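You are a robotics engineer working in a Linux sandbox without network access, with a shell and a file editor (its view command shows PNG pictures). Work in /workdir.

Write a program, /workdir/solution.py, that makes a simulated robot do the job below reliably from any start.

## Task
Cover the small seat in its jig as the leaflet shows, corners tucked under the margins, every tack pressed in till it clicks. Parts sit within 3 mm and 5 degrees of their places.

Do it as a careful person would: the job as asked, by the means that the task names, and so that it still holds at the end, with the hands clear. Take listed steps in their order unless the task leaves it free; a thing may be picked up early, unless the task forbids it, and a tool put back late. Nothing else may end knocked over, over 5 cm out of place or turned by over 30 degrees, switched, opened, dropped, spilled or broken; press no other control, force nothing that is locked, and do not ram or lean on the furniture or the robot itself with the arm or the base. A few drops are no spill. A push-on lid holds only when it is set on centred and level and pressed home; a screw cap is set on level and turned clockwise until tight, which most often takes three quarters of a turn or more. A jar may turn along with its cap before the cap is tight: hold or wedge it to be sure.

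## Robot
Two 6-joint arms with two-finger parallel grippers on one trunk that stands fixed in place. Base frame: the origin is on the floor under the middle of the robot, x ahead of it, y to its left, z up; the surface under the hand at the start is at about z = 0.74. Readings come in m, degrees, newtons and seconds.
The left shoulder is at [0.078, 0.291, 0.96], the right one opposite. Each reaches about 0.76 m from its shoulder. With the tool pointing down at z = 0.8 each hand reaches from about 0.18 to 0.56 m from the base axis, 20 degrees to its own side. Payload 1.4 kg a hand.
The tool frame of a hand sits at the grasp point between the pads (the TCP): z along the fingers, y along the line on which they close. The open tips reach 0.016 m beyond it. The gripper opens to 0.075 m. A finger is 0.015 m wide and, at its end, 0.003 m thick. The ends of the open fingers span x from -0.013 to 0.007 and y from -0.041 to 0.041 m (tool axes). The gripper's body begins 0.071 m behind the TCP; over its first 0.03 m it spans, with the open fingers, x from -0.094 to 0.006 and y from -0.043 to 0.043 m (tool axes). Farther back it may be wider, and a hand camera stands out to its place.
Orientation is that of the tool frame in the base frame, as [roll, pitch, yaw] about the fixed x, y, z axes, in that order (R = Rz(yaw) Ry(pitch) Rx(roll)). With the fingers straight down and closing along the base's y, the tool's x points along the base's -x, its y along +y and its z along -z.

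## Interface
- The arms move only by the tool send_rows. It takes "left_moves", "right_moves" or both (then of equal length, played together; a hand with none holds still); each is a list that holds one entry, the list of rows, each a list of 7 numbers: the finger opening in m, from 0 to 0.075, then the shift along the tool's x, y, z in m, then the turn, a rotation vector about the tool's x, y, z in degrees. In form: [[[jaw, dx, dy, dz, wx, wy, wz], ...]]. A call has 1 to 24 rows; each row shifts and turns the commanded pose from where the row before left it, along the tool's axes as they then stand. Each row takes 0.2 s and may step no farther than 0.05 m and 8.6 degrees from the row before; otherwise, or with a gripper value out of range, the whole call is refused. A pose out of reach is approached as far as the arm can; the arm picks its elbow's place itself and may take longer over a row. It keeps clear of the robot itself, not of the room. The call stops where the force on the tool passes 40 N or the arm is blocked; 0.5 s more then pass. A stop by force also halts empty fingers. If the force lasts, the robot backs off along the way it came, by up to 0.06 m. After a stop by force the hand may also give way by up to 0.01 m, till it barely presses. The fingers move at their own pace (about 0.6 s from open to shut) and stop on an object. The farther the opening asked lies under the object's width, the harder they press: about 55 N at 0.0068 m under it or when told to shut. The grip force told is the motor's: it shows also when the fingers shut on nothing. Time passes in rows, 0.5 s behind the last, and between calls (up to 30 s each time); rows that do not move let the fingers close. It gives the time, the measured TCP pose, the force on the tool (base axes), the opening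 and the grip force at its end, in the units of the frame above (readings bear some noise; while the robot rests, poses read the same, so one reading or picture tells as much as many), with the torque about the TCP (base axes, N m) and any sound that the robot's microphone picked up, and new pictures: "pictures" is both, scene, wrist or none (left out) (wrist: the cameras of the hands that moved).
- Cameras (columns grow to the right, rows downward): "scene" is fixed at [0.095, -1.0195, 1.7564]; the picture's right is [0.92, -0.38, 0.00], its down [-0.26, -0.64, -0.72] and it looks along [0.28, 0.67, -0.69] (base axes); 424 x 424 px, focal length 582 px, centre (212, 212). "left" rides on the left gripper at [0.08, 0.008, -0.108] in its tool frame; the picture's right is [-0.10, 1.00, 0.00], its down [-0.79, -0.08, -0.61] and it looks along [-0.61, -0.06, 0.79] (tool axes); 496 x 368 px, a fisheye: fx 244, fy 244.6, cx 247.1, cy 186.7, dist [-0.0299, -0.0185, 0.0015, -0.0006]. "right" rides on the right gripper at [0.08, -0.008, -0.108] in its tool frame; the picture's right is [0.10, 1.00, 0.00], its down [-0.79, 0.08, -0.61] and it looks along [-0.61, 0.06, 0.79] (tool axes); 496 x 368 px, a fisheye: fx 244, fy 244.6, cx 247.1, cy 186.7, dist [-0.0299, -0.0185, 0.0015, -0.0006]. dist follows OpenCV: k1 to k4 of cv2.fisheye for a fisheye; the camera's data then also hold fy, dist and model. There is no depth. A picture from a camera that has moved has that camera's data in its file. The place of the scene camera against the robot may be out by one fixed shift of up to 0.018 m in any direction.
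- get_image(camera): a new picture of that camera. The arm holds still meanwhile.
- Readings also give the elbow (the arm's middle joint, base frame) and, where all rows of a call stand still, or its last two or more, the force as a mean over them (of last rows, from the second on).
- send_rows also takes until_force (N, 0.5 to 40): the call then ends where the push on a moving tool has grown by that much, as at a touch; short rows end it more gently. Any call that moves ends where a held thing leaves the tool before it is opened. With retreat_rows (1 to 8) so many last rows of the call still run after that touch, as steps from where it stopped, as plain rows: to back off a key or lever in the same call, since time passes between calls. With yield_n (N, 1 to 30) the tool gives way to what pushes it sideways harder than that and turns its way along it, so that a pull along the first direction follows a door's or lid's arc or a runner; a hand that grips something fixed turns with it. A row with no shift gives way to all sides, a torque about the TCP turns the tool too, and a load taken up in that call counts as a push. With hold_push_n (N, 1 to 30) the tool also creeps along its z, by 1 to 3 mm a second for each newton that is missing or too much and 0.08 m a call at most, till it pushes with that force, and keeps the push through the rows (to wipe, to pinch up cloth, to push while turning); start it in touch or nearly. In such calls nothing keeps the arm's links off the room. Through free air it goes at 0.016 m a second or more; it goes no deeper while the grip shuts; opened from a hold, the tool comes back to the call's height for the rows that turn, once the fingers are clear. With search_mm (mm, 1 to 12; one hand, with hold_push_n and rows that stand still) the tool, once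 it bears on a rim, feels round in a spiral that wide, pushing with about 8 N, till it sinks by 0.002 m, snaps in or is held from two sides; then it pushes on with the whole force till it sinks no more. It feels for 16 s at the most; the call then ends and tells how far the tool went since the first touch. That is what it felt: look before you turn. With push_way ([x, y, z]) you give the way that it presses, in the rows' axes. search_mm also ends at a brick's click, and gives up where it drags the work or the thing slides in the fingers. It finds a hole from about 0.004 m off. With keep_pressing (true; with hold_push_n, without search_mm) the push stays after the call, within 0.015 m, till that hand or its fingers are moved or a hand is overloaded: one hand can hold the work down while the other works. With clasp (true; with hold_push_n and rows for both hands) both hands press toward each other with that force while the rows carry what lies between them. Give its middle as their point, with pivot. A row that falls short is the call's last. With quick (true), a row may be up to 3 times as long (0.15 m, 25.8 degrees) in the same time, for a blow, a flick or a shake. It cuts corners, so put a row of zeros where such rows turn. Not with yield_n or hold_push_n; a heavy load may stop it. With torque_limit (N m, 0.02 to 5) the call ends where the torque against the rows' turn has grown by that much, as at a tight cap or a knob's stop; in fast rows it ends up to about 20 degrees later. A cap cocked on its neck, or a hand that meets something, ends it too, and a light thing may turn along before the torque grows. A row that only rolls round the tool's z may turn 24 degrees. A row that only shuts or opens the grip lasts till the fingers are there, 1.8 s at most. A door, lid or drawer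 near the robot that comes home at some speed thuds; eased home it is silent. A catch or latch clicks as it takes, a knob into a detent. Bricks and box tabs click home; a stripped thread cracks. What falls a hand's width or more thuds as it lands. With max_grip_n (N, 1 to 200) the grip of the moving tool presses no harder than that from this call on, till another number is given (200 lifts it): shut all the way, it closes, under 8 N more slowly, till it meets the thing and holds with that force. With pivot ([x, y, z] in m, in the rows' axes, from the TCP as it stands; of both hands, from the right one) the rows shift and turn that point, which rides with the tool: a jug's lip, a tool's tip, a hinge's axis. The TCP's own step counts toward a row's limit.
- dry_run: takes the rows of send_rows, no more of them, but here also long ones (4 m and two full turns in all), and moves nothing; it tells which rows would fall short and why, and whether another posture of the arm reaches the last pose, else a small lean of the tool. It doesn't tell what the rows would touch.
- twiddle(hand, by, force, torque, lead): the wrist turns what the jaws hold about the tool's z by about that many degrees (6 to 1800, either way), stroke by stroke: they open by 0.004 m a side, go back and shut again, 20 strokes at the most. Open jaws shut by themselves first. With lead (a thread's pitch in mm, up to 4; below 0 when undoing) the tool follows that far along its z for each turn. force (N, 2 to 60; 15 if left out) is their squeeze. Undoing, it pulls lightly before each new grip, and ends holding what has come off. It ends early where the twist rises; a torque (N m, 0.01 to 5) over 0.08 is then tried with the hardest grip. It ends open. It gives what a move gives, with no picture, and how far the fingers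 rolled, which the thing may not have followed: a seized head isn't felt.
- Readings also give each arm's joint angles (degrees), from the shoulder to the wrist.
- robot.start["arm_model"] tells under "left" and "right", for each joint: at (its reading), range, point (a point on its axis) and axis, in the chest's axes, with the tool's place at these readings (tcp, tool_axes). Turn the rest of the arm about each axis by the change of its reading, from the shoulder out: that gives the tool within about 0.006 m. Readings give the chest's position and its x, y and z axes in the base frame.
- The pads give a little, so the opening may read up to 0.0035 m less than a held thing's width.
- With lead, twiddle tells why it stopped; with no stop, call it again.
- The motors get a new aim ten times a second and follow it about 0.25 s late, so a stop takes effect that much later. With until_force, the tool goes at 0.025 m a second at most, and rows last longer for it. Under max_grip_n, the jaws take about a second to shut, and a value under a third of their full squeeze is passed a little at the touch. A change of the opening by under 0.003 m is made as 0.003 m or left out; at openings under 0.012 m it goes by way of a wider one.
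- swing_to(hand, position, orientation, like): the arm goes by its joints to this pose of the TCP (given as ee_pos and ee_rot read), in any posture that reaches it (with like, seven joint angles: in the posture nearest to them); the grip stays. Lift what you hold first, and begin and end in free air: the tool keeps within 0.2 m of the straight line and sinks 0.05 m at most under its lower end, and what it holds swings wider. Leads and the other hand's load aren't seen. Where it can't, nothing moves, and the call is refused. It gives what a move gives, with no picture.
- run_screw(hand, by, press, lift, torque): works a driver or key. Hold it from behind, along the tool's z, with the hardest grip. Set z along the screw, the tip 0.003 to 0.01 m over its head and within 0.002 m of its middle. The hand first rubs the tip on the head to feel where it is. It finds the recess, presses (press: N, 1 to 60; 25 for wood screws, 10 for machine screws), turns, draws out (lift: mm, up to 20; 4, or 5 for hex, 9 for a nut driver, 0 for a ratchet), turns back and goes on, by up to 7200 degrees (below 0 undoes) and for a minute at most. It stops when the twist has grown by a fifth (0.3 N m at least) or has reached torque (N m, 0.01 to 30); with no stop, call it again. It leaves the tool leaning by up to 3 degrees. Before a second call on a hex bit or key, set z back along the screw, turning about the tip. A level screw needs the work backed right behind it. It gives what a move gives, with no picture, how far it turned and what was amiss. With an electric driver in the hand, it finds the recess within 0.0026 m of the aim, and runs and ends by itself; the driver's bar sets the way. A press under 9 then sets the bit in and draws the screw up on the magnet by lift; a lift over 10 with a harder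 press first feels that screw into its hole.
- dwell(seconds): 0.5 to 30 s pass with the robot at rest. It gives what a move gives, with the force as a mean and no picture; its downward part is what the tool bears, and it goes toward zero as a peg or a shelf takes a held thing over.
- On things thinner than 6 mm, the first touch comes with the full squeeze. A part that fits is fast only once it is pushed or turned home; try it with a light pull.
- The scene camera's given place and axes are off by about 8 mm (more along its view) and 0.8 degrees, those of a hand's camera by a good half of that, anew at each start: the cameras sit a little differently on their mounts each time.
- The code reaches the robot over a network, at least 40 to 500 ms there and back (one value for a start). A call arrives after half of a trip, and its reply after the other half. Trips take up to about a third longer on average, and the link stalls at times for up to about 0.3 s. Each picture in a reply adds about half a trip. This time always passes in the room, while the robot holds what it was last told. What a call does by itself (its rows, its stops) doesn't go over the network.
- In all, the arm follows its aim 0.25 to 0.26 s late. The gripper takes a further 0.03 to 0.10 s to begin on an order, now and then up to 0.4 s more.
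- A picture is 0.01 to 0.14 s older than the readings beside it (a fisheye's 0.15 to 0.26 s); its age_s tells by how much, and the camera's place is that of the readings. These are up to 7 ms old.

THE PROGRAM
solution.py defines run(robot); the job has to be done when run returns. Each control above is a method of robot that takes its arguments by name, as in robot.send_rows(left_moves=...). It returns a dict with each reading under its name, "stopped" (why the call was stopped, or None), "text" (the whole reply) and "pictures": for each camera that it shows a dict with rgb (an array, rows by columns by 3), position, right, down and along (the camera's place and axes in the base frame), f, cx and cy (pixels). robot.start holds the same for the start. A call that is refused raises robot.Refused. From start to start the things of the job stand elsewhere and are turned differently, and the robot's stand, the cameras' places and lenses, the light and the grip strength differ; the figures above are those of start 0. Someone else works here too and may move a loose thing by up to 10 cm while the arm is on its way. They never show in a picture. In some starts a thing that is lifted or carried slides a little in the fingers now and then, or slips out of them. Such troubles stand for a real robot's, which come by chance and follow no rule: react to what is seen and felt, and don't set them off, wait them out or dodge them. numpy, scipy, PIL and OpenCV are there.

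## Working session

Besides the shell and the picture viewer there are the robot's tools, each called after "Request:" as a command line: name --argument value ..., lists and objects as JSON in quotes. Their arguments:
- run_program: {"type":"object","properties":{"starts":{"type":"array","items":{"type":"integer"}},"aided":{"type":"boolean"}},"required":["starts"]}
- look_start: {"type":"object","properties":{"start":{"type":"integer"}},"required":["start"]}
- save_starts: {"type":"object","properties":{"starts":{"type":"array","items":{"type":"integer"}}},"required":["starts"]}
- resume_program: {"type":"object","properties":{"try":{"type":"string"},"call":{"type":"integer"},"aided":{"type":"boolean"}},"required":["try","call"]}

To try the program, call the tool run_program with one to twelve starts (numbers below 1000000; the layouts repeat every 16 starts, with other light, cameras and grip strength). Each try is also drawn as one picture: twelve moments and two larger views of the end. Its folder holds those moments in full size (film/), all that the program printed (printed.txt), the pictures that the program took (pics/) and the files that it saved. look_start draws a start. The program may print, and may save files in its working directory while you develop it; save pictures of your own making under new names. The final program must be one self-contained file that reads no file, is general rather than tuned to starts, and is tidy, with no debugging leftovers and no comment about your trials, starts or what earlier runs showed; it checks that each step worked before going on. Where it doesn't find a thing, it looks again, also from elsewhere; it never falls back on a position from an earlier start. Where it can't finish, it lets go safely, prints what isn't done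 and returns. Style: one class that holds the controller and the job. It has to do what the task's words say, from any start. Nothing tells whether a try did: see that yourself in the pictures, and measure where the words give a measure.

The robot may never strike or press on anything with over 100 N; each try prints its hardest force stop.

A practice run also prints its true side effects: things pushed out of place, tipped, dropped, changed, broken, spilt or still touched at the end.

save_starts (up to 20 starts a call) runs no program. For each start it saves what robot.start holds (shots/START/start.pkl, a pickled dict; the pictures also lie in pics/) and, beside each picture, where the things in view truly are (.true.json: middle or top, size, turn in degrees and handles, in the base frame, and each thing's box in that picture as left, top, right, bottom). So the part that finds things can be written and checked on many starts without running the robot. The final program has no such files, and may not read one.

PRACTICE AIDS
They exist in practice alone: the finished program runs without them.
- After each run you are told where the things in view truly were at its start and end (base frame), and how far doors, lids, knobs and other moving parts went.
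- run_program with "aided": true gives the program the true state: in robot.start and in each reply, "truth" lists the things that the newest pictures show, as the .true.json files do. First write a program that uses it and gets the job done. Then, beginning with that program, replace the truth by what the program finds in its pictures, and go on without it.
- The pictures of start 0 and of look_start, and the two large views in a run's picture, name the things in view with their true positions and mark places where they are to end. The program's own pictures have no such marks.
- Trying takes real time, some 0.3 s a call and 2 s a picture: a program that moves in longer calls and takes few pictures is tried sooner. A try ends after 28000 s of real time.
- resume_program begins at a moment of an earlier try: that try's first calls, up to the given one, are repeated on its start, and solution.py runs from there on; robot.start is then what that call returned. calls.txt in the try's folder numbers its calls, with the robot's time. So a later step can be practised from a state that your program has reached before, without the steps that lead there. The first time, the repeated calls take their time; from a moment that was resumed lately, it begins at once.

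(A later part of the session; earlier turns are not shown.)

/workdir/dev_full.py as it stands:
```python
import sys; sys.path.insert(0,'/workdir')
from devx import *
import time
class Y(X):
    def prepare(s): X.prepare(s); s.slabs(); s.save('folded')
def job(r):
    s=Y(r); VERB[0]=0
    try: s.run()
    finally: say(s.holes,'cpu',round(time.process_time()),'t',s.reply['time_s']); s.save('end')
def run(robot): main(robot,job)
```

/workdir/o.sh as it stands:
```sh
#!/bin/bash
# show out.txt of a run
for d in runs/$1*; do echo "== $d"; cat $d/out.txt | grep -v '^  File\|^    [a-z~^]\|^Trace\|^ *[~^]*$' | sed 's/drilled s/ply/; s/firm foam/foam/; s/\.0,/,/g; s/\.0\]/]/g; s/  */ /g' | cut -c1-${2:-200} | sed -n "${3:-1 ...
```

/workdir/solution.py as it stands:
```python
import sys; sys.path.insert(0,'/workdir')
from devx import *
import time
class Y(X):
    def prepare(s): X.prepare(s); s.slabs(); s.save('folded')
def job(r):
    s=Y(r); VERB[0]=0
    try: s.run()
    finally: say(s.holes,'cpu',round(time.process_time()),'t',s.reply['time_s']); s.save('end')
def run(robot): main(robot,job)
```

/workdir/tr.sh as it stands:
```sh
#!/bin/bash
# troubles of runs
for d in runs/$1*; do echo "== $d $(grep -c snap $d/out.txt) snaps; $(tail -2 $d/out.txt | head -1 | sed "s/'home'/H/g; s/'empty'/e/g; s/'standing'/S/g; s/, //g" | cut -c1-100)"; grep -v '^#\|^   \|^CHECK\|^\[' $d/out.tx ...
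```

```bash
cd /workdir && sed -n 1580,1940p core.py; cmp solution.py dev_full.py
```

```text
                yaws = [yaws[k] for k in np.argsort(-leeway) if leeway[k] > 1][:4]
            for yaw in yaws:
                yield Bag(head=head, axis=tack_axis(yaw, 0), ground=0., tries=0)

    def lay_pose(self, arm, held, place, margin=0.0025):
        """The tool's pose that lays a held tack on its side at a place, or None."""
        for pitch in lay_pitches(held):
            rot = attitude(bearing(place.axis) - bearing(attitude(0, pitch) @ held.axis), pitch)
            pos = place.head - rot @ held.head
            pos[2] = 0.001 + max(tack_extent(rot @ held.axis, -UP) - (rot @ held.head)[2], finger_extent(rot, -UP))
            if self.clearance(pos, rot, 0.034, 0.) > margin and self.reaches(arm, pos, rot):
                return pos, rot
        return None

    def note_tacks(self, view, place):
        """Renew the list of loose tacks by a picture; it is trusted most round the place that it is aimed at."""
        taken = [self.hole_place(index) for index, state in enumerate(self.holes) if state != 'empty']
        taken += list(self.on_part(self.ply.part, FINGER_HOLES))
        seen = [tack for tack in self.see_tacks(view) if tack.head[0] < MAT_BACK
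                and np.linalg.norm((taken - tack.head)[:, :2], axis=1).min() > 0.018]
        for tack in seen:
            tack.tries = max([old.tries for old in self.tacks + self.phantoms
                              if np.linalg.norm(old.head - tack.head) < 0.018], default=2 * (tack.ground == RIM))
        unseen = [old for old in self.tacks if all(np.linalg.norm(old.head - tack.head) > 0.018 for tack in seen)]
        self.tacks = seen
        for old in unseen:
            if np.linalg.norm((old.head - place)[:2]) > 0.05 or self.patch(view, old.head).seen < 0.8:
                self.tacks.append(old)
            else:
                old.tries += 1
                self.phantoms.append(old)

    def view_ground(self, place, distance, turned=0):
        """Look down on a place for tacks; returns the picture, or None if neither arm gets there."""
        arms = self.nearest_arms(place + [0, 0.06 if self.active.side == 'left' else -0.06, 0])
        for arm in arms:
            pose = self.vantage(arm, place, distance, turned)
            if pose is not None:
                self.use(arm)
                self.travel(arm, *pose, jaw=0.06)
                view = self.look(arm)
                self.note_tacks(view, place)
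                return view
        return None

    def seek_tacks(self, times):
        """Look over the front of the table; from the second time on farther afield and from other sides."""
        for side in (-1, 1) if self.active.side == 'right' else (1, -1):
            for x, y in TACK_GROUNDS if times else TACK_GROUNDS[:3]:
                if side * y > TABLE_END:
                    self.view_ground(np.array([x, side * y, 0.]), 0.23, side * (0, 0, 45, -45)[times % 4])

    def inspect(self, tack):
        """Look closely at a tack; from further sides unless it is plain how it lies."""
        last = None
        for turned in np.roll([0, 60, -60], -int(tack.tries > 1) * int(tack.tries)):
            place = tack.head
            view = self.view_ground(place, 0.17, turned)
            if view is None:
                continue
            tack = min(self.tacks, key=lambda other: np.linalg.norm(other.head - place), default=None)
            if tack is None or np.linalg.norm(tack.head - place) > 0.03:
                raise Trouble('a tack isn\'t where it was')
            self.note(self.active, 'inspect', tack, round(tack.score, 2), round(bearing(tack.axis)))
            plain = tack.score > 0.9 and abs(tack.axis[2]) < 0.1 and unit(view.pos - tack.head)[2] > 0.9
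            if plain or last is not None and last.axis @ tack.axis > 0.98:
                return tack
            last = tack
        raise Trouble('it isn\'t clear how a tack lies')

    def take_tack(self, arm, tack, grasp):
        """Take a tack and note its pose in the tool's axes."""
        self.use(arm)
        over = grasp.pos + (0.032 if tack.axis[2] > 0.5 else 0.026) * UP
        self.travel(arm, over, grasp.rot, jaw=grasp.jaw)
        self.close_in(arm, over, grasp.rot, within=0.003)
        view = self.look(arm)
        hidden = self.patch(view, tack.head).seen < 0.45
        again = tack if hidden else self.fit_tack(view, project(view, tack.head), like=tack)
        if again.score < 0.45 or np.linalg.norm(again.head - tack.head) > (0.009 if again.score > 0.8 else 0.006):
            raise Trouble('a tack has moved')
        self.note(arm, 'again', again, grasp.kind, round(again.score, 2), np.round((again.head - tack.head) * 1000, 1))
        pos = grasp.pos + again.head - tack.head
        self.settle(arm, pos + (0.018 if tack.axis[2] > 0.5 else 0.012) * UP, grasp.rot, rows=2)
        self.steer(arm, pos, grasp.rot, rows=5)
        self.grip(arm, 0., 25)
        if abs(arm.width - GRIP_WIDTHS[grasp.kind]) > 0.0017:
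            raise Trouble('the fingers don\'t get hold of a tack')
        self.tacks = [other for other in self.tacks if other is not tack]
        arm.held = held = self.in_hand(Bag(head=again.head, axis=tack.axis), *self.tool(arm))
        held.width, held.tries, held.mishaps = arm.width, tack.tries, 0
        if grasp.kind != 'ends':
            held.head[1], held.axis = 0, unit(held.axis * [1, 0, 1])
        self.nudge(arm, 0.025 * UP)
        self.note(arm, 'lifted', held, np.round(held.head * 1000, 1))
        self.check_hold(arm, 'tack', held.width - 0.002)

    @staticmethod
    def in_hand(tack, pos, rot):
        return Bag(head=rot.T @ (tack.head - pos), axis=rot.T @ tack.axis)

    def lay_down(self, arm, places):
        """Lay the held tack down at the first of some places that suits the way it is held; returns that place."""
        for place in chain(islice(places, 40), self.lay_bys(None, self.tool(arm)[0])):
            pose = self.lay_pose(arm, arm.held, place, 0.0015)
            if pose is not None:
                break
        else:
            raise Trouble('there is no room to lay a tack down')
        self.travel(arm, pose[0] + 0.02 * UP, pose[1])
        self.check_hold(arm, 'tack', arm.held.width - 0.002)
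        self.steer(arm, *pose, rows=4)
        place.tries, arm.held = arm.held.tries, None
        self.tacks.append(place)
        self.let_go(arm, arm.width + 0.012)
        return place

    def plan_shift(self, tack):
        """The arm and the grasp that take a tack, and lay-bys for it: if it can be, those of an arm with eyelets to fill."""
        pin_down = Bag(head=np.array([0., 0., 0.009]), axis=attitude(0, 90 - STEEP).T @ -UP)
        arms = self.nearest_arms(tack.head)
        grasps = {(grasp.kind, grasp.yaw, grasp.pitch): grasp
                  for grasp in sorted(self.grasps(tack), key=lambda grasp: grasp.merit)
                  if lay_pitches(self.in_hand(tack, grasp.pos, grasp.rot))}
        ways = sorted(product(grasps.values(), arms), key=lambda way: (way[1] is not arms[0]) - way[0].merit)
        ways = list(islice(((grasp, arm) for grasp, arm in ways if self.reaches(arm, grasp.pos, grasp.rot, 0.032)
                            and self.clearance(grasp.pos + 0.026 * UP, grasp.rot, grasp.jaw) > 0.003), 24))
        ways = ways[min(max(tack.tries - 2, 0), len(ways) // 2):]
        users = [arm for arm in arms if self.choose_hole(arm, pin_down) is not None]
        everyone, self.tacks = self.tacks, [other for other in self.tacks if other is not tack]
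        try:
            for user in users + [None]:
                places = self.lay_bys(user, tack.head)
                for grasp, arm in ways:
                    places, trials = tee(places)
                    held = self.in_hand(tack, grasp.pos, grasp.rot)
                    if any(self.lay_pose(arm, held, place) for place in islice(trials, 40)):
                        self.note(arm, 'shift', grasp.kind, round(grasp.yaw), grasp.pitch, round(grasp.merit, 1), user and user.side)
                        return arm, grasp, places
        finally:
            self.tacks = everyone
        raise Trouble('neither hand can get at a tack')

    def hole_place(self, index):
        """The mouth of an eyelet, as far over toward the hole beneath as is of use."""
        hole = self.on_part(self.ply.part, PLY_HOLES[index])
        eyelets = np.vstack([self.on_part(flap.part, flap.eyelets) for flap in self.margins])
        eyelet = eyelets[np.linalg.norm(eyelets - hole, axis=1).argmin()]
        return np.r_[(0.6 * hole + 0.4 * eyelet)[:2], RIM + 0.001]

    def insert_pose(self, arm, held, index):
        """The tool's pose that has a held tack's point at the mouth of an eyelet, or None."""
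        hole, pitch = self.hole_place(index), min(np.degrees(np.arctan2(held.axis[0], held.axis[2])), 53)
        for turned in (0, 15, -15, 30, -30, 45, -45):
            rot = attitude(self.radial(arm, hole) + turned, pitch)
            pos = hole - rot @ (held.head + PIN_END * held.axis)
            if (self.clearance(pos - 0.009 * UP, rot, 0.027, RIM) > 0.003 and self.stretch(arm, pos, rot) < 0.503
                    and self.reaches(arm, pos - 0.01 * UP, rot, 0.06)):
                return pos, rot
        return None

    def choose_hole(self, arm, held):
        """The empty eyelet that an arm should fill next: its own side and the back come first."""
        side = 1 if arm.side == 'left' else -1
        order = np.argsort(-PLY_HOLES @ [0.7, side, 0] + 0.3 * self.misses)
        return next((int(i) for i in order if self.holes[i] == 'empty' and self.insert_pose(arm, held, i)), None)

    def insert_tack(self, arm, index):
        """Stand the held tack in an eyelet, feeling round for the opening."""
        held = arm.held
        pos, rot = self.insert_pose(arm, held, index) or (None, None)
        self.goal(arm, pos, rot)
        self.travel(arm, pos + 0.05 * UP, rot)
        self.look(arm)
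        self.note(arm, 'carried', held, index)
        mouth = self.hole_place(index) - rot @ (held.head + PIN_END * held.axis)
        ahead = unit(rot[:, 2] * [1, 1, 0])
        for along, aside in FEELERS:
            self.check_hold(arm, 'tack', held.width - 0.002)
            pos = mouth + along * ahead + aside * np.cross(UP, ahead)
            self.settle(arm, pos + 0.004 * UP, rot, rows=2 if along or aside else 5)
            self.note(arm, 'over', held, np.round(self.hole_place(index) * 1000, 1))
            self.steer(arm, pos - 0.005 * UP, rot, rows=4)
            if self.tool(arm)[0][2] > pos[2] - 0.003:
                self.ease(arm, np.zeros(3), np.zeros(3), rows=10, swirl=0.002)
            if self.tool(arm)[0][2] < pos[2] - 0.003:
                self.ease(arm, -0.006 * UP, np.zeros(3), rows=6, swirl=0.001)
            self.note(arm, 'tried', held, round((pos[2] - self.tool(arm)[0][2]) * 1000, 1))
            if self.tool(arm)[0][2] < pos[2] - 0.007 or arm.width < held.width - 0.002:
                arm.held = None
                if self.holes[index] == 'empty':
                    self.holes[index] = 'standing'
                self.let_go(arm, 0.026, 0.025)
                return
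        self.misses[index] += 1
        raise Trouble('a tack doesn\'t go into its eyelet')

    def stand_tack(self, tack):
        """Bring a loose tack into an empty eyelet, by way of a lay-by if it lies awkwardly."""
        for _ in range(3):
            tack = self.inspect(tack)
            for arm in self.nearest_arms(tack.head):
                grasp = self.steep_grasp(arm, tack)
                index = grasp and self.choose_hole(arm, self.in_hand(tack, grasp.pos, grasp.rot))
                if index is not None:
                    self.take_tack(arm, tack, grasp)
                    self.insert_tack(arm, index)
                    return
            arm, grasp, places = self.plan_shift(tack)
            self.take_tack(arm, tack, grasp)
            tack = self.lay_down(arm, places)
        raise Trouble('a tack doesn\'t come to lie right')

    def press_plan(self, index):
        """The arm and the steepest pose that has the ends of its shut fingers on a tack's head."""
        top = np.r_[self.hole_place(index)[:2], TACK_TOP]
        ways = product(self.arms.values(), (5, 15, 22, 28, 33, 38, 43, 48, 53), (0, 20, -20))
        for arm, pitch, turned in sorted(ways, key=lambda way: way[1] + 12 * (way[0] is not self.active)):
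            rot = attitude(self.radial(arm, top) + turned, pitch)
            points = SHUT_FINGERS @ rot.T
            pos = top - points[points[:, 2] < points[:, 2].min() + 0.0003].mean(0)
            if (self.stretch(arm, pos, rot) < 0.495 and self.reaches(arm, pos - 0.01 * UP, rot, 0.045)
                    and self.clearance(pos + 0.006 * UP, rot, 0.) > 0.004 and self.clearance(pos, rot, None) > 0.006):
                self.note(arm, 'press', index, arm.side, pitch, turned)
                return arm, pos, rot
        raise Trouble('neither hand can press a tack')

    def shows_head(self, view, index):
        """Whether a picture shows a tack's head on an eyelet; None where it can't tell."""
        head = np.r_[self.hole_place(index)[:2], TACK_TOP - HEAD_HALF]
        patch = self.patch(view, head)
        if patch.seen < 0.6 or patch.distance > 0.27 or patch.ray[2] > -0.5:
            return None
        score = tack_match(patch, head[None], -UP[None])[0]
        self.note(self.active, 'standing', index, round(score, 2))
        return score > 0

    def miss_tack(self, index):
        """Note that an eyelet has lost its tack, which may lie close by."""
        self.holes[index] = 'empty'
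        self.misses[index] += 1
        self.tacks.append(Bag(head=self.hole_place(index) + HEAD_RADIUS * UP, axis=UP, ground=RIM, score=0, tries=0))

    def press_tack(self, index):
        """Press a standing tack till it clicks.

        The foam gives under a slow push, so the push is a brisk one. Leaning fingers tend to skid ahead, so they aim at
        the near side of the head and draw back a little.
        """
        arm, pos, rot = self.press_plan(index)
        self.use(arm)
        lean = rot[:, 2] * [1, 1, 0]
        for gap, further in RUN_UPS:
            self.travel(arm, pos + 0.025 * UP, rot, jaw=0.)
            if self.shows_head(self.look(arm), index) == False:
                self.miss_tack(index)
                raise Trouble('a tack doesn\'t stand in its eyelet')
            if self.holes[index] == 'home':
                return
            self.settle(arm, pos + gap * UP - 0.0105 * lean + further * unit(lean), rot, within=0.0012)
            start, axes = arm.aim
            rows = self.rows_to(arm, start - (0.06 + gap) * (UP + 0.4 * self.heading @ lean), axes, 0.15)
            self.send(arm, rows + self.rows_to(arm, start + 0.01 * UP, axes, 0.15), quick=True)
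            self.note(arm, 'jab', gap)
            self.loosen()
            if self.reply['stopped']:
                self.let_go(arm, 0., 0.02)
        if self.holes[index] != 'home':
            self.misses[index] += 1
            raise Trouble('a tack doesn\'t click')

    def recover(self):
        """After a mishap: lay down a tack that is still held, or note about where it fell, and draw the hand up."""
        arm = self.active
        held = arm.held
        if held is not None and arm.width > 0.0012:
            held.mishaps += 1
            if held.mishaps < 4:
                self.draw_up(arm, 0.025)
                self.lay_down(arm, self.lay_bys(arm, self.tool(arm)[0]))
                return
            self.nudge(arm, -self.tool(arm)[0][2] * UP, until_force=10)
        if held is not None:
            below = np.r_[self.tool(arm)[0][:2], 0]
            below[2] = self.ground_under(below) + HEAD_RADIUS
            self.tacks.append(Bag(head=below, axis=UP, ground=0., score=0, tries=0))
        arm.held = None
        self.let_go(arm, min(arm.width + 0.01, 0.075) if arm.jaw < arm.width - 0.002 else arm.jaw, 0.025)

    def check_tacks(self):
        """Look over the seat for a head on every eyelet."""
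        unchecked = list(range(len(self.holes)))
        for index in range(len(self.holes)):
            view = self.look_at(self.hole_place(index) * [0.5, 0.5, 1]) if index in unchecked else None
            for other in list(unchecked) if view else ():
                shows = self.shows_head(view, other)
                if shows is not None:
                    unchecked.remove(other)
                    if not shows:
                        self.miss_tack(other)
        return all(state == 'home' for state in self.holes)

    def set_tacks(self):
        searches = 0
        for _ in range(90):
            tacks = [tack for tack in self.tacks if tack.tries <= 2 * searches]
            standing = [index for index, state in enumerate(self.holes) if state == 'standing' and self.misses[index] < 4]
            try:
                if self.active.held is not None:
                    self.recover()
                elif standing:
                    self.press_tack(standing[0])
                elif 'empty' not in self.holes:
                    if self.check_tacks():
                        return
                    if 'empty' not in self.holes:
                        break
                elif tacks:
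                    side = 1 if self.active.side == 'left' else -1
                    tack = min(tacks, key=lambda tack: tack.tries + abs(tack.head[1]) + 0.8 * (side * tack.head[1] < -0.05))
                    tack.tries += 1
                    self.stand_tack(tack)
                elif searches < 6:
                    searches += 1
                    self.seek_tacks(searches - 1)
                else:
                    break
            except Trouble as trouble:
                print(f'{trouble}; going on')
                self.attempt(self.recover)
        raise Trouble(f'only {self.holes.count("home")} of the {len(self.holes)} tacks have clicked')

    @staticmethod
    def attempt(step, *arguments):
        try:
            step(*arguments)
        except Trouble as trouble:
            print(trouble)

    # ---------------------------------------------------------------- the job

    def prepare(self):
        self.find_jig()
        self.survey()
        for slab in (self.foam, self.ply):
            self.seat_slab(slab)
        self.fold_flaps(self.corners)
        self.ply.covered = True
        self.fold_flaps(self.margins)

    def run(self):
        try:
            self.prepare()
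            self.set_tacks()
            print('The seat is covered, and all ten tacks have clicked.')
        except Trouble as trouble:
            print(f'Not done: {trouble}.')
            if self.active is not None:
                self.attempt(self.recover)
        if self.active is not None:
            self.attempt(self.park, self.active)
```

Request:
run_program --starts '[9,10,15,913,909,904,2,3]' --aided true

```text
start 9: the program ran to its end; ended at 1538 s after 642 calls; force stops 4, the hardest at 40 N; side effects: none; picture: runs/051_start9/film.png
truly, at the start (base frame, m): firm foam slab middle [0.535, 0.275, 0.775], turned -90.0 degrees; drilled seat ply middle [0.535, -0.335, 0.765], turned -90.0 degrees; press tack middle [0.389, 0.267, 0.76], turned 4.0 degrees; press tack middle [0.41, 0.369, 0.76], turned -98.0 degrees; press tack middle [0.288, 0.15, 0.748], turned -106.0 degrees; press tack middle [0.319, 0.368, 0.76], turned -61.0 degrees; press tack middle [0.325, 0.296, 0.76], turned -40.0 degrees; press tack middle [0.362, -0.172, 0.76], turned 14.0 degrees; press tack middle [0.311, -0.074, 0.76], turned -44.0 degrees; press tack middle [0.296, -0.282, 0.76], turned 87.0 degrees; press tack middle [0.301, -0.323, 0.76], turned 53.0 degrees; press tack middle [0.288, -0.45, 0.748], turned -99.0 degrees; front linen margin middle [0.404, -0.03, 0.812], turned to -35.1 degrees (shut -60.0, open 93.0); front right linen corner middle [0.418, -0.147, 0.811], turned to -35.1 degrees (shut -60.0, open 93.0); front left linen corner middle [0.418, 0.087, 0.811], turned to -35.1 degrees (shut -60.0, open 93.0); left linen margin middle [0.51, 0.101, 0.812], turned to -35.1 degrees (shut -60.0, open 93.0)
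truly, at the end (base frame, m): firm foam slab middle [0.511, -0.03, 0.771], turned -90.0 degrees; drilled seat ply middle [0.512, -0.031, 0.79], turned -90.0 degrees; press tack middle [0.588, 0.029, 0.798], turned 145.0 degrees; press tack middle [0.436, -0.031, 0.798], turned 132.0 degrees; press tack middle [0.542, 0.07, 0.798], turned -178.0 degrees; press tack middle [0.436, 0.029, 0.798], turned 135.0 degrees; press tack middle [0.482, 0.07, 0.798], turned 142.0 degrees; press tack middle [0.589, -0.091, 0.798], turned 177.0 degrees; press tack middle [0.543, -0.132, 0.798], turned -169.0 degrees; press tack middle [0.483, -0.132, 0.798], turned 30.0 degrees; press tack middle [0.588, -0.031, 0.798], turned -166.0 degrees; press tack middle [0.437, -0.091, 0.798], turned -164.0 degrees; yellow air stapler magazine slide middle [0.364, 0.868, 0.762], slid to 0.0 (shut 0.0, open 0.11)
truly, parts that move: front linen margin turns from -60 (shut) to 93 (open) degrees: -35.1 at the start, -44.3 to 91.6 on the way, 91.2 at the end; front right linen corner turns from -60 (shut) to 93 (open) degrees: -35.1 at the start, -35.4 to 91.6 on the way, 90.7 at the end; front left linen corner turns from -60 (shut) to 93 (open) degrees: -35.1 at the start, -35.2 to 91.1 on the way, 90.7 at the end; left linen margin turns from -60 (shut) to 93 (open) degrees: -35.1 at the start, -35.5 to 91.6 on the way, 91.2 at the end; back left linen corner turns from -60 (shut) to 93 (open) degrees: -35.1 at the start, -35.3 to 91.3 on the way, 90.6 at the end; yellow air stapler magazine slide slides from 0 (shut) to 110 (open) mm: 0 at the start, 0 to 0 on the way, 0 at the end; right linen margin turns from -60 (shut) to 93 (open) degrees: -35.1 at the start, -35.5 to 92.1 on the way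, 91.2 at the end; back right linen corner turns from -60 (shut) to 93 (open) degrees: -35.1 at the start, -35.2 to 91.6 on the way, 90.7 at the end

start 10: the program ran to its end; ended at 1512 s after 640 calls; force stops 2, the hardest at 40 N; side effects: none; picture: runs/051_start10/film.png
truly, at the start (base frame, m): firm foam slab middle [0.485, 0.225, 0.775], turned -90.0 degrees; drilled seat ply middle [0.485, -0.385, 0.765], turned -90.0 degrees; press tack middle [0.299, 0.399, 0.748], turned -63.0 degrees; press tack middle [0.27, 0.195, 0.76], turned 80.0 degrees; press tack middle [0.336, 0.388, 0.748], turned -55.0 degrees; press tack middle [0.358, 0.242, 0.76], turned -4.0 degrees; press tack middle [0.229, 0.182, 0.748], turned 47.0 degrees; press tack middle [0.275, -0.521, 0.76], turned 2.0 degrees; press tack middle [0.234, -0.216, 0.751], turned 177.0 degrees; press tack middle [0.362, -0.507, 0.76], turned -55.0 degrees; press tack middle [0.257, -0.446, 0.76], turned -65.0 degrees; press tack middle [0.232, -0.332, 0.748], turned 62.0 degrees; front linen margin middle [0.353, -0.08, 0.812], turned to -35.1 degrees (shut -60.0, open 93.0); front right linen corner middle [0.368, -0.197, 0.811], turned to -35.1 degrees (shut -60.0, open 93.0); front left linen corner middle [0.368, 0.037, 0.811], turned to -35.1 degrees (shut -60.0, open 93.0); right linen margin middle [0.46, -0.211, 0.812], turned to -35.1 degrees (shut -60.0, open 93.0)
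truly, at the end (base frame, m): firm foam slab middle [0.462, -0.079, 0.771], turned -90.0 degrees; drilled seat ply middle [0.462, -0.079, 0.79], turned -90.0 degrees; press tack middle [0.386, -0.019, 0.798], turned 165.0 degrees; press tack middle [0.538, -0.019, 0.798], turned 139.0 degrees; press tack middle [0.538, -0.079, 0.798], turned -177.0 degrees; press tack middle [0.432, 0.022, 0.798], turned 127.0 degrees; press tack middle [0.492, 0.022, 0.798], turned 172.0 degrees; press tack middle [0.386, -0.079, 0.798], turned -138.0 degrees; press tack middle [0.492, -0.18, 0.798], turned -68.0 degrees; press tack middle [0.386, -0.139, 0.798], turned -152.0 degrees; press tack middle [0.432, -0.18, 0.798], turned -154.0 degrees; press tack middle [0.538, -0.139, 0.798], turned 171.0 degrees; yellow air stapler magazine slide middle [0.315, 0.818, 0.762], slid to 0.0 (shut 0.0, open 0.11); front right linen corner middle [0.389, -0.176, 0.796], turned to 90.7 degrees (shut -60.0, open 93.0); yellow air stapler hose coupler middle [0.206, 0.882, 0.762], turned -82.0 degrees
truly, parts that move: front linen margin turns from -60 (shut) to 93 (open) degrees: -35.1 at the start, -36.5 to 91.5 on the way, 91.2 at the end; front right linen corner turns from -60 (shut) to 93 (open) degrees: -35.1 at the start, -36.1 to 93 on the way, 90.7 at the end; front left linen corner turns from -60 (shut) to 93 (open) degrees: -35.1 at the start, -36.3 to 91 on the way, 90.7 at the end; right linen margin turns from -60 (shut) to 93 (open) degrees: -35.1 at the start, -35.6 to 91.7 on the way, 91.1 at the end; left linen margin turns from -60 (shut) to 93 (open) degrees: -35.1 at the start, -36.3 to 91.5 on the way, 91.2 at the end; back left linen corner turns from -60 (shut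) to 93 (open) degrees: -35.1 at the start, -35.9 to 92.9 on the way, 90.7 at the end; yellow air stapler magazine slide slides from 0 (shut) to 110 (open) mm: 0 at the start, 0 to 0 on the way, 0 at the end; yellow air stapler trigger turns from 0 (shut) to 14 (open) degrees: -0 at the start, -0 to -0 on the way, -0 at the end

start 15: the program ran to its end; ended at 1376 s after 587 calls; force stops 0; side effects: none; picture: runs/051_start15/film.png
truly, at the start (base frame, m): firm foam slab middle [0.535, 0.225, 0.775], turned -90.0 degrees; drilled seat ply middle [0.535, -0.385, 0.765], turned -90.0 degrees; press tack middle [0.343, -0.112, 0.76], turned 83.0 degrees; press tack middle [0.288, 0.077, 0.748], turned -69.0 degrees; press tack middle [0.311, -0.003, 0.76], turned 161.0 degrees; press tack middle [0.406, 0.181, 0.76], turned -154.0 degrees; press tack middle [0.404, 0.387, 0.748], turned -68.0 degrees; press tack middle [0.337, -0.235, 0.76], turned 92.0 degrees; press tack middle [0.348, -0.071, 0.76], turned -105.0 degrees; press tack middle [0.379, -0.201, 0.76], turned -34.0 degrees; press tack middle [0.416, -0.37, 0.76], turned -18.0 degrees; press tack middle [0.303, -0.387, 0.76], turned -45.0 degrees; front linen margin middle [0.404, -0.08, 0.812], turned to -35.1 degrees (shut -60.0, open 93.0); front right linen corner middle [0.418, -0.197, 0.811], turned to -35.1 degrees (shut -60.0, open 93.0); front left linen corner middle [0.418, 0.037, 0.811], turned to -35.1 degrees (shut -60.0, open 93.0); right linen margin middle [0.51, -0.211, 0.812], turned to -35.1 degrees (shut -60.0, open 93.0)
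truly, at the end (base frame, m): firm foam slab middle [0.512, -0.078, 0.771], turned -90.0 degrees; drilled seat ply middle [0.512, -0.079, 0.79], turned -90.0 degrees; press tack middle [0.589, -0.139, 0.798], turned -136.0 degrees; press tack middle [0.542, 0.022, 0.797], turned 141.0 degrees; press tack middle [0.436, -0.079, 0.797], turned -121.0 degrees; press tack middle [0.482, 0.022, 0.797], turned 122.0 degrees; press tack middle [0.436, -0.019, 0.797], turned -175.0 degrees; press tack middle [0.588, -0.079, 0.797], turned -130.0 degrees; press tack middle [0.542, -0.18, 0.797], turned 167.0 degrees; press tack middle [0.483, -0.18, 0.798], turned 169.0 degrees; press tack middle [0.437, -0.139, 0.798], turned 177.0 degrees; press tack middle [0.588, -0.019, 0.797], turned -178.0 degrees; front right linen corner middle [0.439, -0.176, 0.796], turned to 90.9 degrees (shut -60.0, open 93.0)
truly, parts that move: front linen margin turns from -60 (shut) to 93 (open) degrees: -35.1 at the start, -35.8 to 91.6 on the way, 91.5 at the end; front right linen corner turns from -60 (shut) to 93 (open) degrees: -35.1 at the start, -35.7 to 91.5 on the way, 90.9 at the end; front left linen corner turns from -60 (shut) to 93 (open) degrees: -35.1 at the start, -35.8 to 91.8 on the way, 91.7 at the end; right linen margin turns from -60 (shut) to 93 (open) degrees: -35.1 at the start, -35.9 to 91.6 on the way, 91.5 at the end; left linen margin turns from -60 (shut) to 93 (open) degrees: -35.1 at the start, -35.8 to 92.2 on the way, 92.2 at the end; back left linen corner turns from -60 (shut) to 93 (open) degrees: -35.1 at the start, -35.5 to 91.7 on the way, 90.7 at the end; yellow air stapler magazine slide slides from 0 (shut) to 110 (open) mm: 0 at the start, 0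 to 0 on the way, 0 at the end; yellow air stapler trigger turns from 0 (shut) to 14 (open) degrees: -0 at the start, -0 to -0 on the way, -0 at the end

start 913: the program ran to its end; ended at 1545 s after 653 calls; force stops 0; side effects: none; picture: runs/051_start913/film.png
truly, at the start (base frame, m): firm foam slab middle [0.585, 0.275, 0.775], turned -90.0 degrees; drilled seat ply middle [0.585, -0.335, 0.765], turned -90.0 degrees; press tack middle [0.398, 0.15, 0.76], turned 53.0 degrees; press tack middle [0.336, 0.083, 0.748], turned -107.0 degrees; press tack middle [0.372, 0.002, 0.76], turned 58.0 degrees; press tack middle [0.365, 0.331, 0.76], turned 5.0 degrees; press tack middle [0.419, 0.411, 0.76], turned -2.0 degrees; press tack middle [0.423, -0.077, 0.76], turned -34.0 degrees; press tack middle [0.341, -0.42, 0.748], turned 100.0 degrees; press tack middle [0.376, -0.367, 0.76], turned 12.0 degrees; press tack middle [0.427, -0.175, 0.76], turned -54.0 degrees; press tack middle [0.452, -0.334, 0.76], turned -99.0 degrees; front left linen corner middle [0.468, 0.087, 0.811], turned to -35.1 degrees (shut -60.0, open 93.0); front linen margin middle [0.454, -0.03, 0.812], turned to -35.1 degrees (shut -60.0, open 93.0); left linen margin middle [0.56, 0.101, 0.812], turned to -35.1 degrees (shut -60.0, open 93.0); covering jig middle [0.53, -0.03, 0.753], turned -90.0 degrees
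truly, at the end (base frame, m): firm foam slab middle [0.56, -0.029, 0.771], turned -89.0 degrees; drilled seat ply middle [0.56, -0.03, 0.79], turned -89.0 degrees; press tack middle [0.528, 0.071, 0.798], turned 147.0 degrees; press tack middle [0.588, 0.072, 0.798], turned 167.0 degrees; press tack middle [0.591, -0.13, 0.798], turned -151.0 degrees; press tack middle [0.483, 0.029, 0.798], turned 135.0 degrees; press tack middle [0.484, -0.031, 0.798], turned 133.0 degrees; press tack middle [0.637, -0.088, 0.798], turned -162.0 degrees; press tack middle [0.635, 0.032, 0.798], turned -163.0 degrees; press tack middle [0.485, -0.091, 0.798], turned -162.0 degrees; press tack middle [0.531, -0.131, 0.798], turned -166.0 degrees; press tack middle [0.636, -0.028, 0.798], turned -162.0 degrees; yellow air stapler magazine slide middle [0.415, 0.868, 0.762], slid to 0.0 (shut 0.0, open 0.11)
truly, parts that move: front left linen corner turns from -60 (shut) to 93 (open) degrees: -35.1 at the start, -35.9 to 91.1 on the way, 90.7 at the end; front linen margin turns from -60 (shut) to 93 (open) degrees: -35.1 at the start, -47.7 to 91.7 on the way, 91.2 at the end; left linen margin turns from -60 (shut) to 93 (open) degrees: -35.1 at the start, -36 to 91.7 on the way, 91.2 at the end; front right linen corner turns from -60 (shut) to 93 (open) degrees: -35.1 at the start, -35.4 to 91.7 on the way, 90.7 at the end; right linen margin turns from -60 (shut) to 93 (open) degrees: -35.1 at the start, -35.4 to 92.2 on the way, 91.2 at the end; yellow air stapler magazine slide slides from 0 (shut) to 110 (open) mm: 0 at the start, 0 to 0 on the way, 0 at the end; back right linen corner turns from -60 (shut) to 93 (open) degrees: -35.1 at the start, -35.7 to 91.7 on the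 way, 90.7 at the end; back left linen corner turns from -60 (shut) to 93 (open) degrees: -35.1 at the start, -36.6 to 91.1 on the way, 90.7 at the end

start 909: the program ran to its end; ended at 149 s after 65 calls; force stops 0; side effects: none; picture: runs/051_start909/film.png
truly, at the start (base frame, m): firm foam slab middle [0.585, 0.275, 0.775], turned -90.0 degrees; drilled seat ply middle [0.585, -0.335, 0.765], turned -90.0 degrees; press tack middle [0.409, 0.028, 0.76], turned 159.0 degrees; press tack middle [0.467, 0.282, 0.76], turned 145.0 degrees; press tack middle [0.421, 0.435, 0.748], turned 74.0 degrees; press tack middle [0.358, 0.176, 0.76], turned -89.0 degrees; press tack middle [0.444, 0.226, 0.76], turned 97.0 degrees; press tack middle [0.453, -0.399, 0.76], turned 176.0 degrees; press tack middle [0.385, -0.387, 0.76], turned -63.0 degrees; press tack middle [0.458, -0.35, 0.76], turned 173.0 degrees; press tack middle [0.373, -0.353, 0.76], turned 66.0 degrees; press tack middle [0.368, -0.301, 0.76], turned 77.0 degrees; front left linen corner middle [0.468, 0.087, 0.811], turned to -35.1 degrees (shut -60.0, open 93.0); left linen margin middle [0.56, 0.101, 0.812], turned to -35.1 degrees (shut -60.0, open 93.0); front linen margin middle [0.454, -0.03, 0.812], turned to -35.1 degrees (shut -60.0, open 93.0); front right linen corner middle [0.468, -0.147, 0.811], turned to -35.1 degrees (shut -60.0, open 93.0)
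truly, at the end (base frame, m): firm foam slab middle [0.585, 0.275, 0.775], turned -90.0 degrees; drilled seat ply middle [0.585, -0.335, 0.765], turned -90.0 degrees; press tack middle [0.409, 0.028, 0.76], turned 159.0 degrees; press tack middle [0.467, 0.282, 0.76], turned 145.0 degrees; press tack middle [0.421, 0.435, 0.748], turned 74.0 degrees; press tack middle [0.358, 0.176, 0.76], turned -89.0 degrees; press tack middle [0.444, 0.226, 0.76], turned 97.0 degrees; press tack middle [0.453, -0.399, 0.76], turned 176.0 degrees; press tack middle [0.385, -0.387, 0.76], turned -63.0 degrees; press tack middle [0.458, -0.35, 0.76], turned 173.0 degrees; press tack middle [0.373, -0.353, 0.76], turned 66.0 degrees; press tack middle [0.368, -0.301, 0.76], turned 77.0 degrees
truly, parts that move: front left linen corner turns from -60 (shut) to 93 (open) degrees: -35.1 at the start, -35.1 to -35.1 on the way, -35.1 at the end; left linen margin turns from -60 (shut) to 93 (open) degrees: -35.1 at the start, -35.1 to -35.1 on the way, -35.1 at the end; front linen margin turns from -60 (shut) to 93 (open) degrees: -35.1 at the start, -35.1 to -35.1 on the way, -35.1 at the end; front right linen corner turns from -60 (shut) to 93 (open) degrees: -35.1 at the start, -35.1 to -35.1 on the way, -35.1 at the end; right linen margin turns from -60 (shut) to 93 (open) degrees: -35.1 at the start, -35.1 to -35.1 on the way, -35.1 at the end; yellow air stapler magazine slide slides from 0 (shut) to 110 (open) mm: 0 at the start, 0 to 0 on the way, 0 at the end; back right linen corner turns from -60 (shut) to 93 (open) degrees: -35.1 at the start, -35.1 to -35.1 on the way, -35.1 at the end; back left linen corner turns from -60 (shut) to 93 (open) degrees: -35.1 at the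 start, -35.1 to -35.1 on the way, -35.1 at the end

start 904: the program ran to its end; ended at 1645 s after 664 calls; force stops 1, the hardest at 40 N; side effects: none; picture: runs/051_start904/film.png
truly, at the start (base frame, m): firm foam slab middle [0.485, 0.225, 0.775], turned -90.0 degrees; drilled seat ply middle [0.485, -0.385, 0.765], turned -90.0 degrees; press tack middle [0.3, -0.02, 0.76], turned -91.0 degrees; press tack middle [0.247, -0.011, 0.76], turned -99.0 degrees; press tack middle [0.273, 0.33, 0.76], turned -32.0 degrees; press tack middle [0.355, 0.133, 0.76], turned -70.0 degrees; press tack middle [0.357, 0.266, 0.76], turned -89.0 degrees; press tack middle [0.257, -0.136, 0.76], turned 37.0 degrees; press tack middle [0.279, -0.495, 0.76], turned 51.0 degrees; press tack middle [0.346, -0.433, 0.76], turned 52.0 degrees; press tack middle [0.344, -0.472, 0.76], turned 69.0 degrees; press tack middle [0.35, -0.344, 0.76], turned 46.0 degrees; front left linen corner middle [0.368, 0.037, 0.811], turned to -35.1 degrees (shut -60.0, open 93.0); left linen margin middle [0.46, 0.051, 0.812], turned to -35.1 degrees (shut -60.0, open 93.0); front linen margin middle [0.353, -0.08, 0.812], turned to -35.1 degrees (shut -60.0, open 93.0); front right linen corner middle [0.368, -0.197, 0.811], turned to -35.1 degrees (shut -60.0, open 93.0)
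truly, at the end (base frame, m): firm foam slab middle [0.462, -0.078, 0.771], turned -90.0 degrees; drilled seat ply middle [0.462, -0.08, 0.79], turned -90.0 degrees; press tack middle [0.492, -0.181, 0.797], turned 177.0 degrees; press tack middle [0.386, -0.079, 0.798], turned -138.0 degrees; press tack middle [0.386, -0.019, 0.798], turned 128.0 degrees; press tack middle [0.492, 0.021, 0.798], turned 175.0 degrees; press tack middle [0.432, 0.021, 0.798], turned 136.0 degrees; press tack middle [0.538, -0.14, 0.798], turned -171.0 degrees; press tack middle [0.538, -0.02, 0.798], turned 100.0 degrees; press tack middle [0.538, -0.08, 0.798], turned -143.0 degrees; press tack middle [0.386, -0.139, 0.798], turned -163.0 degrees; press tack middle [0.432, -0.181, 0.798], turned -171.0 degrees; yellow air stapler magazine slide middle [0.315, 0.818, 0.762], slid to 0.0 (shut 0.0, open 0.11); front right linen corner middle [0.389, -0.176, 0.796], turned to 90.6 degrees (shut -60.0, open 93.0); yellow air stapler hose coupler middle [0.206, 0.882, 0.762], turned -82.0 degrees; right linen margin middle [0.461, -0.184, 0.798], turned to 90.9 degrees (shut -60.0, open 93.0)
truly, parts that move: front left linen corner turns from -60 (shut) to 93 (open) degrees: -35.1 at the start, -35.7 to 91.8 on the way, 90.7 at the end; left linen margin turns from -60 (shut) to 93 (open) degrees: -35.1 at the start, -38.2 to 92.3 on the way, 91.1 at the end; front linen margin turns from -60 (shut) to 93 (open) degrees: -35.1 at the start, -36 to 91.7 on the way, 91.1 at the end; front right linen corner turns from -60 (shut) to 93 (open) degrees: -35.1 at the start, -35.8 to 93 on the way, 90.6 at the end; back left linen corner turns from -60 (shut) to 93 (open) degrees: -35.1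 at the start, -35.5 to 92 on the way, 90.7 at the end; yellow air stapler magazine slide slides from 0 (shut) to 110 (open) mm: 0 at the start, 0 to 0 on the way, 0 at the end; yellow air stapler trigger turns from 0 (shut) to 14 (open) degrees: -0 at the start, -0 to -0 on the way, -0 at the end; right linen margin turns from -60 (shut) to 93 (open) degrees: -35.1 at the start, -35.6 to 92.3 on the way, 90.9 at the end

start 2: the program ran to its end; ended at 141 s after 68 calls; force stops 0; side effects: none; picture: runs/051_start2/film.png
truly, at the start (base frame, m): firm foam slab middle [0.535, 0.275, 0.775], turned -90.0 degrees; drilled seat ply middle [0.535, -0.335, 0.765], turned -90.0 degrees; press tack middle [0.29, 0.115, 0.75], turned -173.0 degrees; press tack middle [0.354, 0.441, 0.748], turned 165.0 degrees; press tack middle [0.312, 0.213, 0.76], turned -88.0 degrees; press tack middle [0.284, 0.028, 0.748], turned -50.0 degrees; press tack middle [0.366, 0.23, 0.766], turned -10.0 degrees; press tack middle [0.351, -0.142, 0.76], turned -3.0 degrees; press tack middle [0.343, -0.504, 0.748], turned 4.0 degrees; press tack middle [0.331, -0.398, 0.76], turned 135.0 degrees; press tack middle [0.332, -0.245, 0.76], turned -3.0 degrees; press tack middle [0.357, -0.206, 0.76], turned -167.0 degrees; front left linen corner middle [0.418, 0.087, 0.811], turned to -35.1 degrees (shut -60.0, open 93.0); front linen margin middle [0.404, -0.03, 0.812], turned to -35.1 degrees (shut -60.0, open 93.0); front right linen corner middle [0.418, -0.147, 0.811], turned to -35.1 degrees (shut -60.0, open 93.0); left linen margin middle [0.51, 0.101, 0.812], turned to -35.1 degrees (shut -60.0, open 93.0)
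truly, at the end (base frame, m): firm foam slab middle [0.535, 0.275, 0.775], turned -90.0 degrees; drilled seat ply middle [0.535, -0.335, 0.765], turned -90.0 degrees; press tack middle [0.29, 0.115, 0.75], turned -173.0 degrees; press tack middle [0.354, 0.441, 0.748], turned 165.0 degrees; press tack middle [0.312, 0.213, 0.76], turned -88.0 degrees; press tack middle [0.284, 0.028, 0.748], turned -50.0 degrees; press tack middle [0.366, 0.23, 0.766], turned -10.0 degrees; press tack middle [0.343, -0.504, 0.748], turned 4.0 degrees; press tack middle [0.331, -0.398, 0.76], turned 135.0 degrees; press tack middle [0.332, -0.245, 0.76], turned -3.0 degrees; press tack middle [0.357, -0.206, 0.76], turned -167.0 degrees; loose thread middle [0.567, 0.674, 0.741]
truly, parts that move: front left linen corner turns from -60 (shut) to 93 (open) degrees: -35.1 at the start, -35.1 to -35.1 on the way, -35.1 at the end; front linen margin turns from -60 (shut) to 93 (open) degrees: -35.1 at the start, -35.1 to -35.1 on the way, -35.1 at the end; front right linen corner turns from -60 (shut) to 93 (open) degrees: -35.1 at the start, -35.1 to -35.1 on the way, -35.1 at the end; left linen margin turns from -60 (shut) to 93 (open) degrees: -35.1 at the start, -35.1 to -35.1 on the way, -35.1 at the end; back left linen corner turns from -60 (shut) to 93 (open) degrees: -35.1 at the start, -35.1 to -35.1 on the way, -35.1 at the end; yellow air stapler magazine slide slides from 0 (shut) to 110 (open) mm: 0 at the start, 0 to 0 on the way, 0 at the end; right linen margin turns from -60 (shut) to 93 (open) degrees: -35.1 at the start, -35.1 to -35.1 on the way, -35.1 at the end; back right linen corner turns from -60 (shut) to 93 (open) degrees: -35.1 at the start, -35.1 to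 -35.1 on the way, -35.1 at the end

start 3: the program ran to its end; ended at 1541 s after 612 calls; force stops 1, the hardest at 40 N; side effects: none; picture: runs/051_start3/film.png
truly, at the start (base frame, m): firm foam slab middle [0.535, 0.175, 0.775], turned -90.0 degrees; drilled seat ply middle [0.535, -0.435, 0.765], turned -90.0 degrees; press tack middle [0.33, -0.166, 0.76], turned 52.0 degrees; press tack middle [0.374, -0.131, 0.76], turned -82.0 degrees; press tack middle [0.285, 0.162, 0.748], turned -13.0 degrees; press tack middle [0.285, 0.109, 0.748], turned -24.0 degrees; press tack middle [0.355, 0.33, 0.751], turned 99.0 degrees; press tack middle [0.367, -0.309, 0.76], turned -89.0 degrees; press tack middle [0.279, -0.404, 0.751], turned -179.0 degrees; press tack middle [0.366, -0.599, 0.748], turned -126.0 degrees; press tack middle [0.382, -0.561, 0.76], turned -53.0 degrees; press tack middle [0.324, -0.459, 0.76], turned -16.0 degrees; front right linen corner middle [0.418, -0.247, 0.811], turned to -35.1 degrees (shut -60.0, open 93.0); front linen margin middle [0.403, -0.13, 0.812], turned to -35.1 degrees (shut -60.0, open 93.0); front left linen corner middle [0.418, -0.013, 0.811], turned to -35.1 degrees (shut -60.0, open 93.0); right linen margin middle [0.51, -0.261, 0.812], turned to -35.1 degrees (shut -60.0, open 93.0)
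truly, at the end (base frame, m): firm foam slab middle [0.511, -0.128, 0.771], turned -91.0 degrees; drilled seat ply middle [0.511, -0.129, 0.79], turned -90.0 degrees; press tack middle [0.588, -0.189, 0.798], turned -140.0 degrees; press tack middle [0.542, -0.23, 0.798], turned 143.0 degrees; press tack middle [0.481, -0.028, 0.798], turned 112.0 degrees; press tack middle [0.541, -0.028, 0.798], turned 135.0 degrees; press tack middle [0.435, -0.069, 0.798], turned 71.0 degrees; press tack middle [0.482, -0.23, 0.798], turned 170.0 degrees; press tack middle [0.587, -0.129, 0.798], turned -62.0 degrees; press tack middle [0.435, -0.129, 0.798], turned -163.0 degrees; press tack middle [0.587, -0.069, 0.798], turned 171.0 degrees; press tack middle [0.436, -0.189, 0.798], turned -146.0 degrees; front right linen corner middle [0.439, -0.226, 0.796], turned to 90.7 degrees (shut -60.0, open 93.0); right linen margin middle [0.511, -0.233, 0.798], turned to 91.2 degrees (shut -60.0, open 93.0)
truly, parts that move: front right linen corner turns from -60 (shut) to 93 (open) degrees: -35.1 at the start, -35.4 to 91.3 on the way, 90.7 at the end; front linen margin turns from -60 (shut) to 93 (open) degrees: -35.1 at the start, -41.9 to 91.8 on the way, 91.2 at the end; front left linen corner turns from -60 (shut) to 93 (open) degrees: -35.1 at the start, -35.3 to 91.1 on the way, 90.7 at the end; right linen margin turns from -60 (shut) to 93 (open) degrees: -35.1 at the start, -35.4 to 92.2 on the way, 91.2 at the end; back right linen corner turns from -60 (shut) to 93 (open) degrees: -35.1 at the start, -36.5 to 91.8 on the way, 90.7 at the end; yellow air stapler magazine slide slides from 0 (shut) to 110 (open) mm: 0 at the start, 0 to 0 on the way, 0 at the end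; yellow air stapler trigger turns from 0 (shut) to 14 (open) degrees: -0 at the start, -0 to -0 on the way, -0 at the end; left linen margin turns from -60 (shut) to 93 (open) degrees: -35.1 at the start, -35.5 to 91.6 on the way, 91.2 at the end
```

```bash
cd /workdir; ./tr.sh 051; ./o.sh 051_start909 200 1,40; ./o.sh 051_start2 200 1,40
```

```text
== runs/051_start10 10 snaps; [HHHHHHHHHH] cpu 24 t 1512.4
      1 the foam has left the fingers; looking again
      1 The seat is covered, and all ten tacks have clicked.
   !50 None stopped in row 7 (left hand): the held thing left the tool; the commanded pose is now the measured
   !261 snap stopped in row 2 (left hand): the force on the tool passed its limit at 40 N (the readings are fr
   !584 snap stopped in row 2 (right hand): the force on the tool passed its limit at 40 N (the readings are f
== runs/051_start15 11 snaps; [HHHHHHHHHH] cpu 24 t 1376.2
      1 The seat is covered, and all ten tacks have clicked.
   !265 snap, pop None []
== runs/051_start2 0 snaps; [eeeeeeeeee] cpu 3 t 141.1
      1 the foam isn't where it was; looking again
      1 Not done: the foam is nowhere to be seen.
== runs/051_start3 10 snaps; [HHHHHHHHHH] cpu 24 t 1540.8
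      1 The seat is covered, and all ten tacks have clicked.
   !455 snap stopped in row 2 (right hand): the force on the tool passed its limit at 40 N (the readings are f
== runs/051_start9 10 snaps; [HHHHHHHHHH] cpu 24 t 1538.0
      1 The seat is covered, and all ten tacks have clicked.
   !219 snap stopped in row 2 (right hand): the force on the tool passed its limit at 40 N (the readings are f
   !417 snap stopped in row 2 (right hand): the force on the tool passed its limit at 40 N (the readings are f
   !542 snap stopped in row 2 (left hand): the force on the tool passed its limit at 40 N (the readings are fr
   !632 snap stopped in row 2 (left hand): the force on the tool passed its limit at 40 N (the readings are fr
== runs/051_start904 11 snaps; [HHHHHHHHHH] cpu 28 t 1645.2
      1 the ply has left the fingers; looking again
      1 a tack isn't where it was; going on
      1 The seat is covered, and all ten tacks have clicked.
   !71 None stopped in row 1 (right hand): the held thing left the tool; the commanded pose is now the measure
   !290 snap, pop None []
   !570 snap stopped in row 2 (left hand): the force on the tool passed its limit at 40 N (the readings are fr
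== runs/051_start909 0 snaps; [eeeeeeeeee] cpu 3 t 148.9
      1 the foam isn't where it was; looking again
      1 Not done: the foam is nowhere to be seen.
== runs/051_start913 10 snaps; [HHHHHHHHHH] cpu 28 t 1544.9
      3 a tack isn't where it was; going on
      1 The seat is covered, and all ten tacks have clicked.
== runs/051_start909
#42 l found [ 0.025 0.3053 0.038 0. -0. -0.0024] t 93 p [-31 41 142] w 0.075
 truth [('foam', [25, 305, 23], -90, 0), ('ply', [25, -305, 13], -90, 0)] {}
#42 l plan left [33. -2.5157] 0.016 [0. 0. 0.004] t 93 p [-31 41 142] w 0.075
the foam isn't where it was; looking again
Not done: the foam is nowhere to be seen.
['empty', 'empty', 'empty', 'empty', 'empty', 'empty', 'empty', 'empty', 'empty', 'empty'] cpu 3 t 148.9
CHECKPOINT end 65
== runs/051_start2
#45 l found [ 0.0252 0.3054 0.0379 0.0001 -0. -0.0014] t 88 p [-31 40 143] w 0.075
 truth [('foam', [25, 305, 23], -90, 0), ('ply', [25, -305, 13], -90, 0)] {}
#45 l plan left [25. 0.] 0.016 [0. 0. 0.004] t 88 p [-31 40 143] w 0.075
the foam isn't where it was; looking again
Not done: the foam is nowhere to be seen.
['empty', 'empty', 'empty', 'empty', 'empty', 'empty', 'empty', 'empty', 'empty', 'empty'] cpu 3 t 141.1
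CHECKPOINT end 68
```

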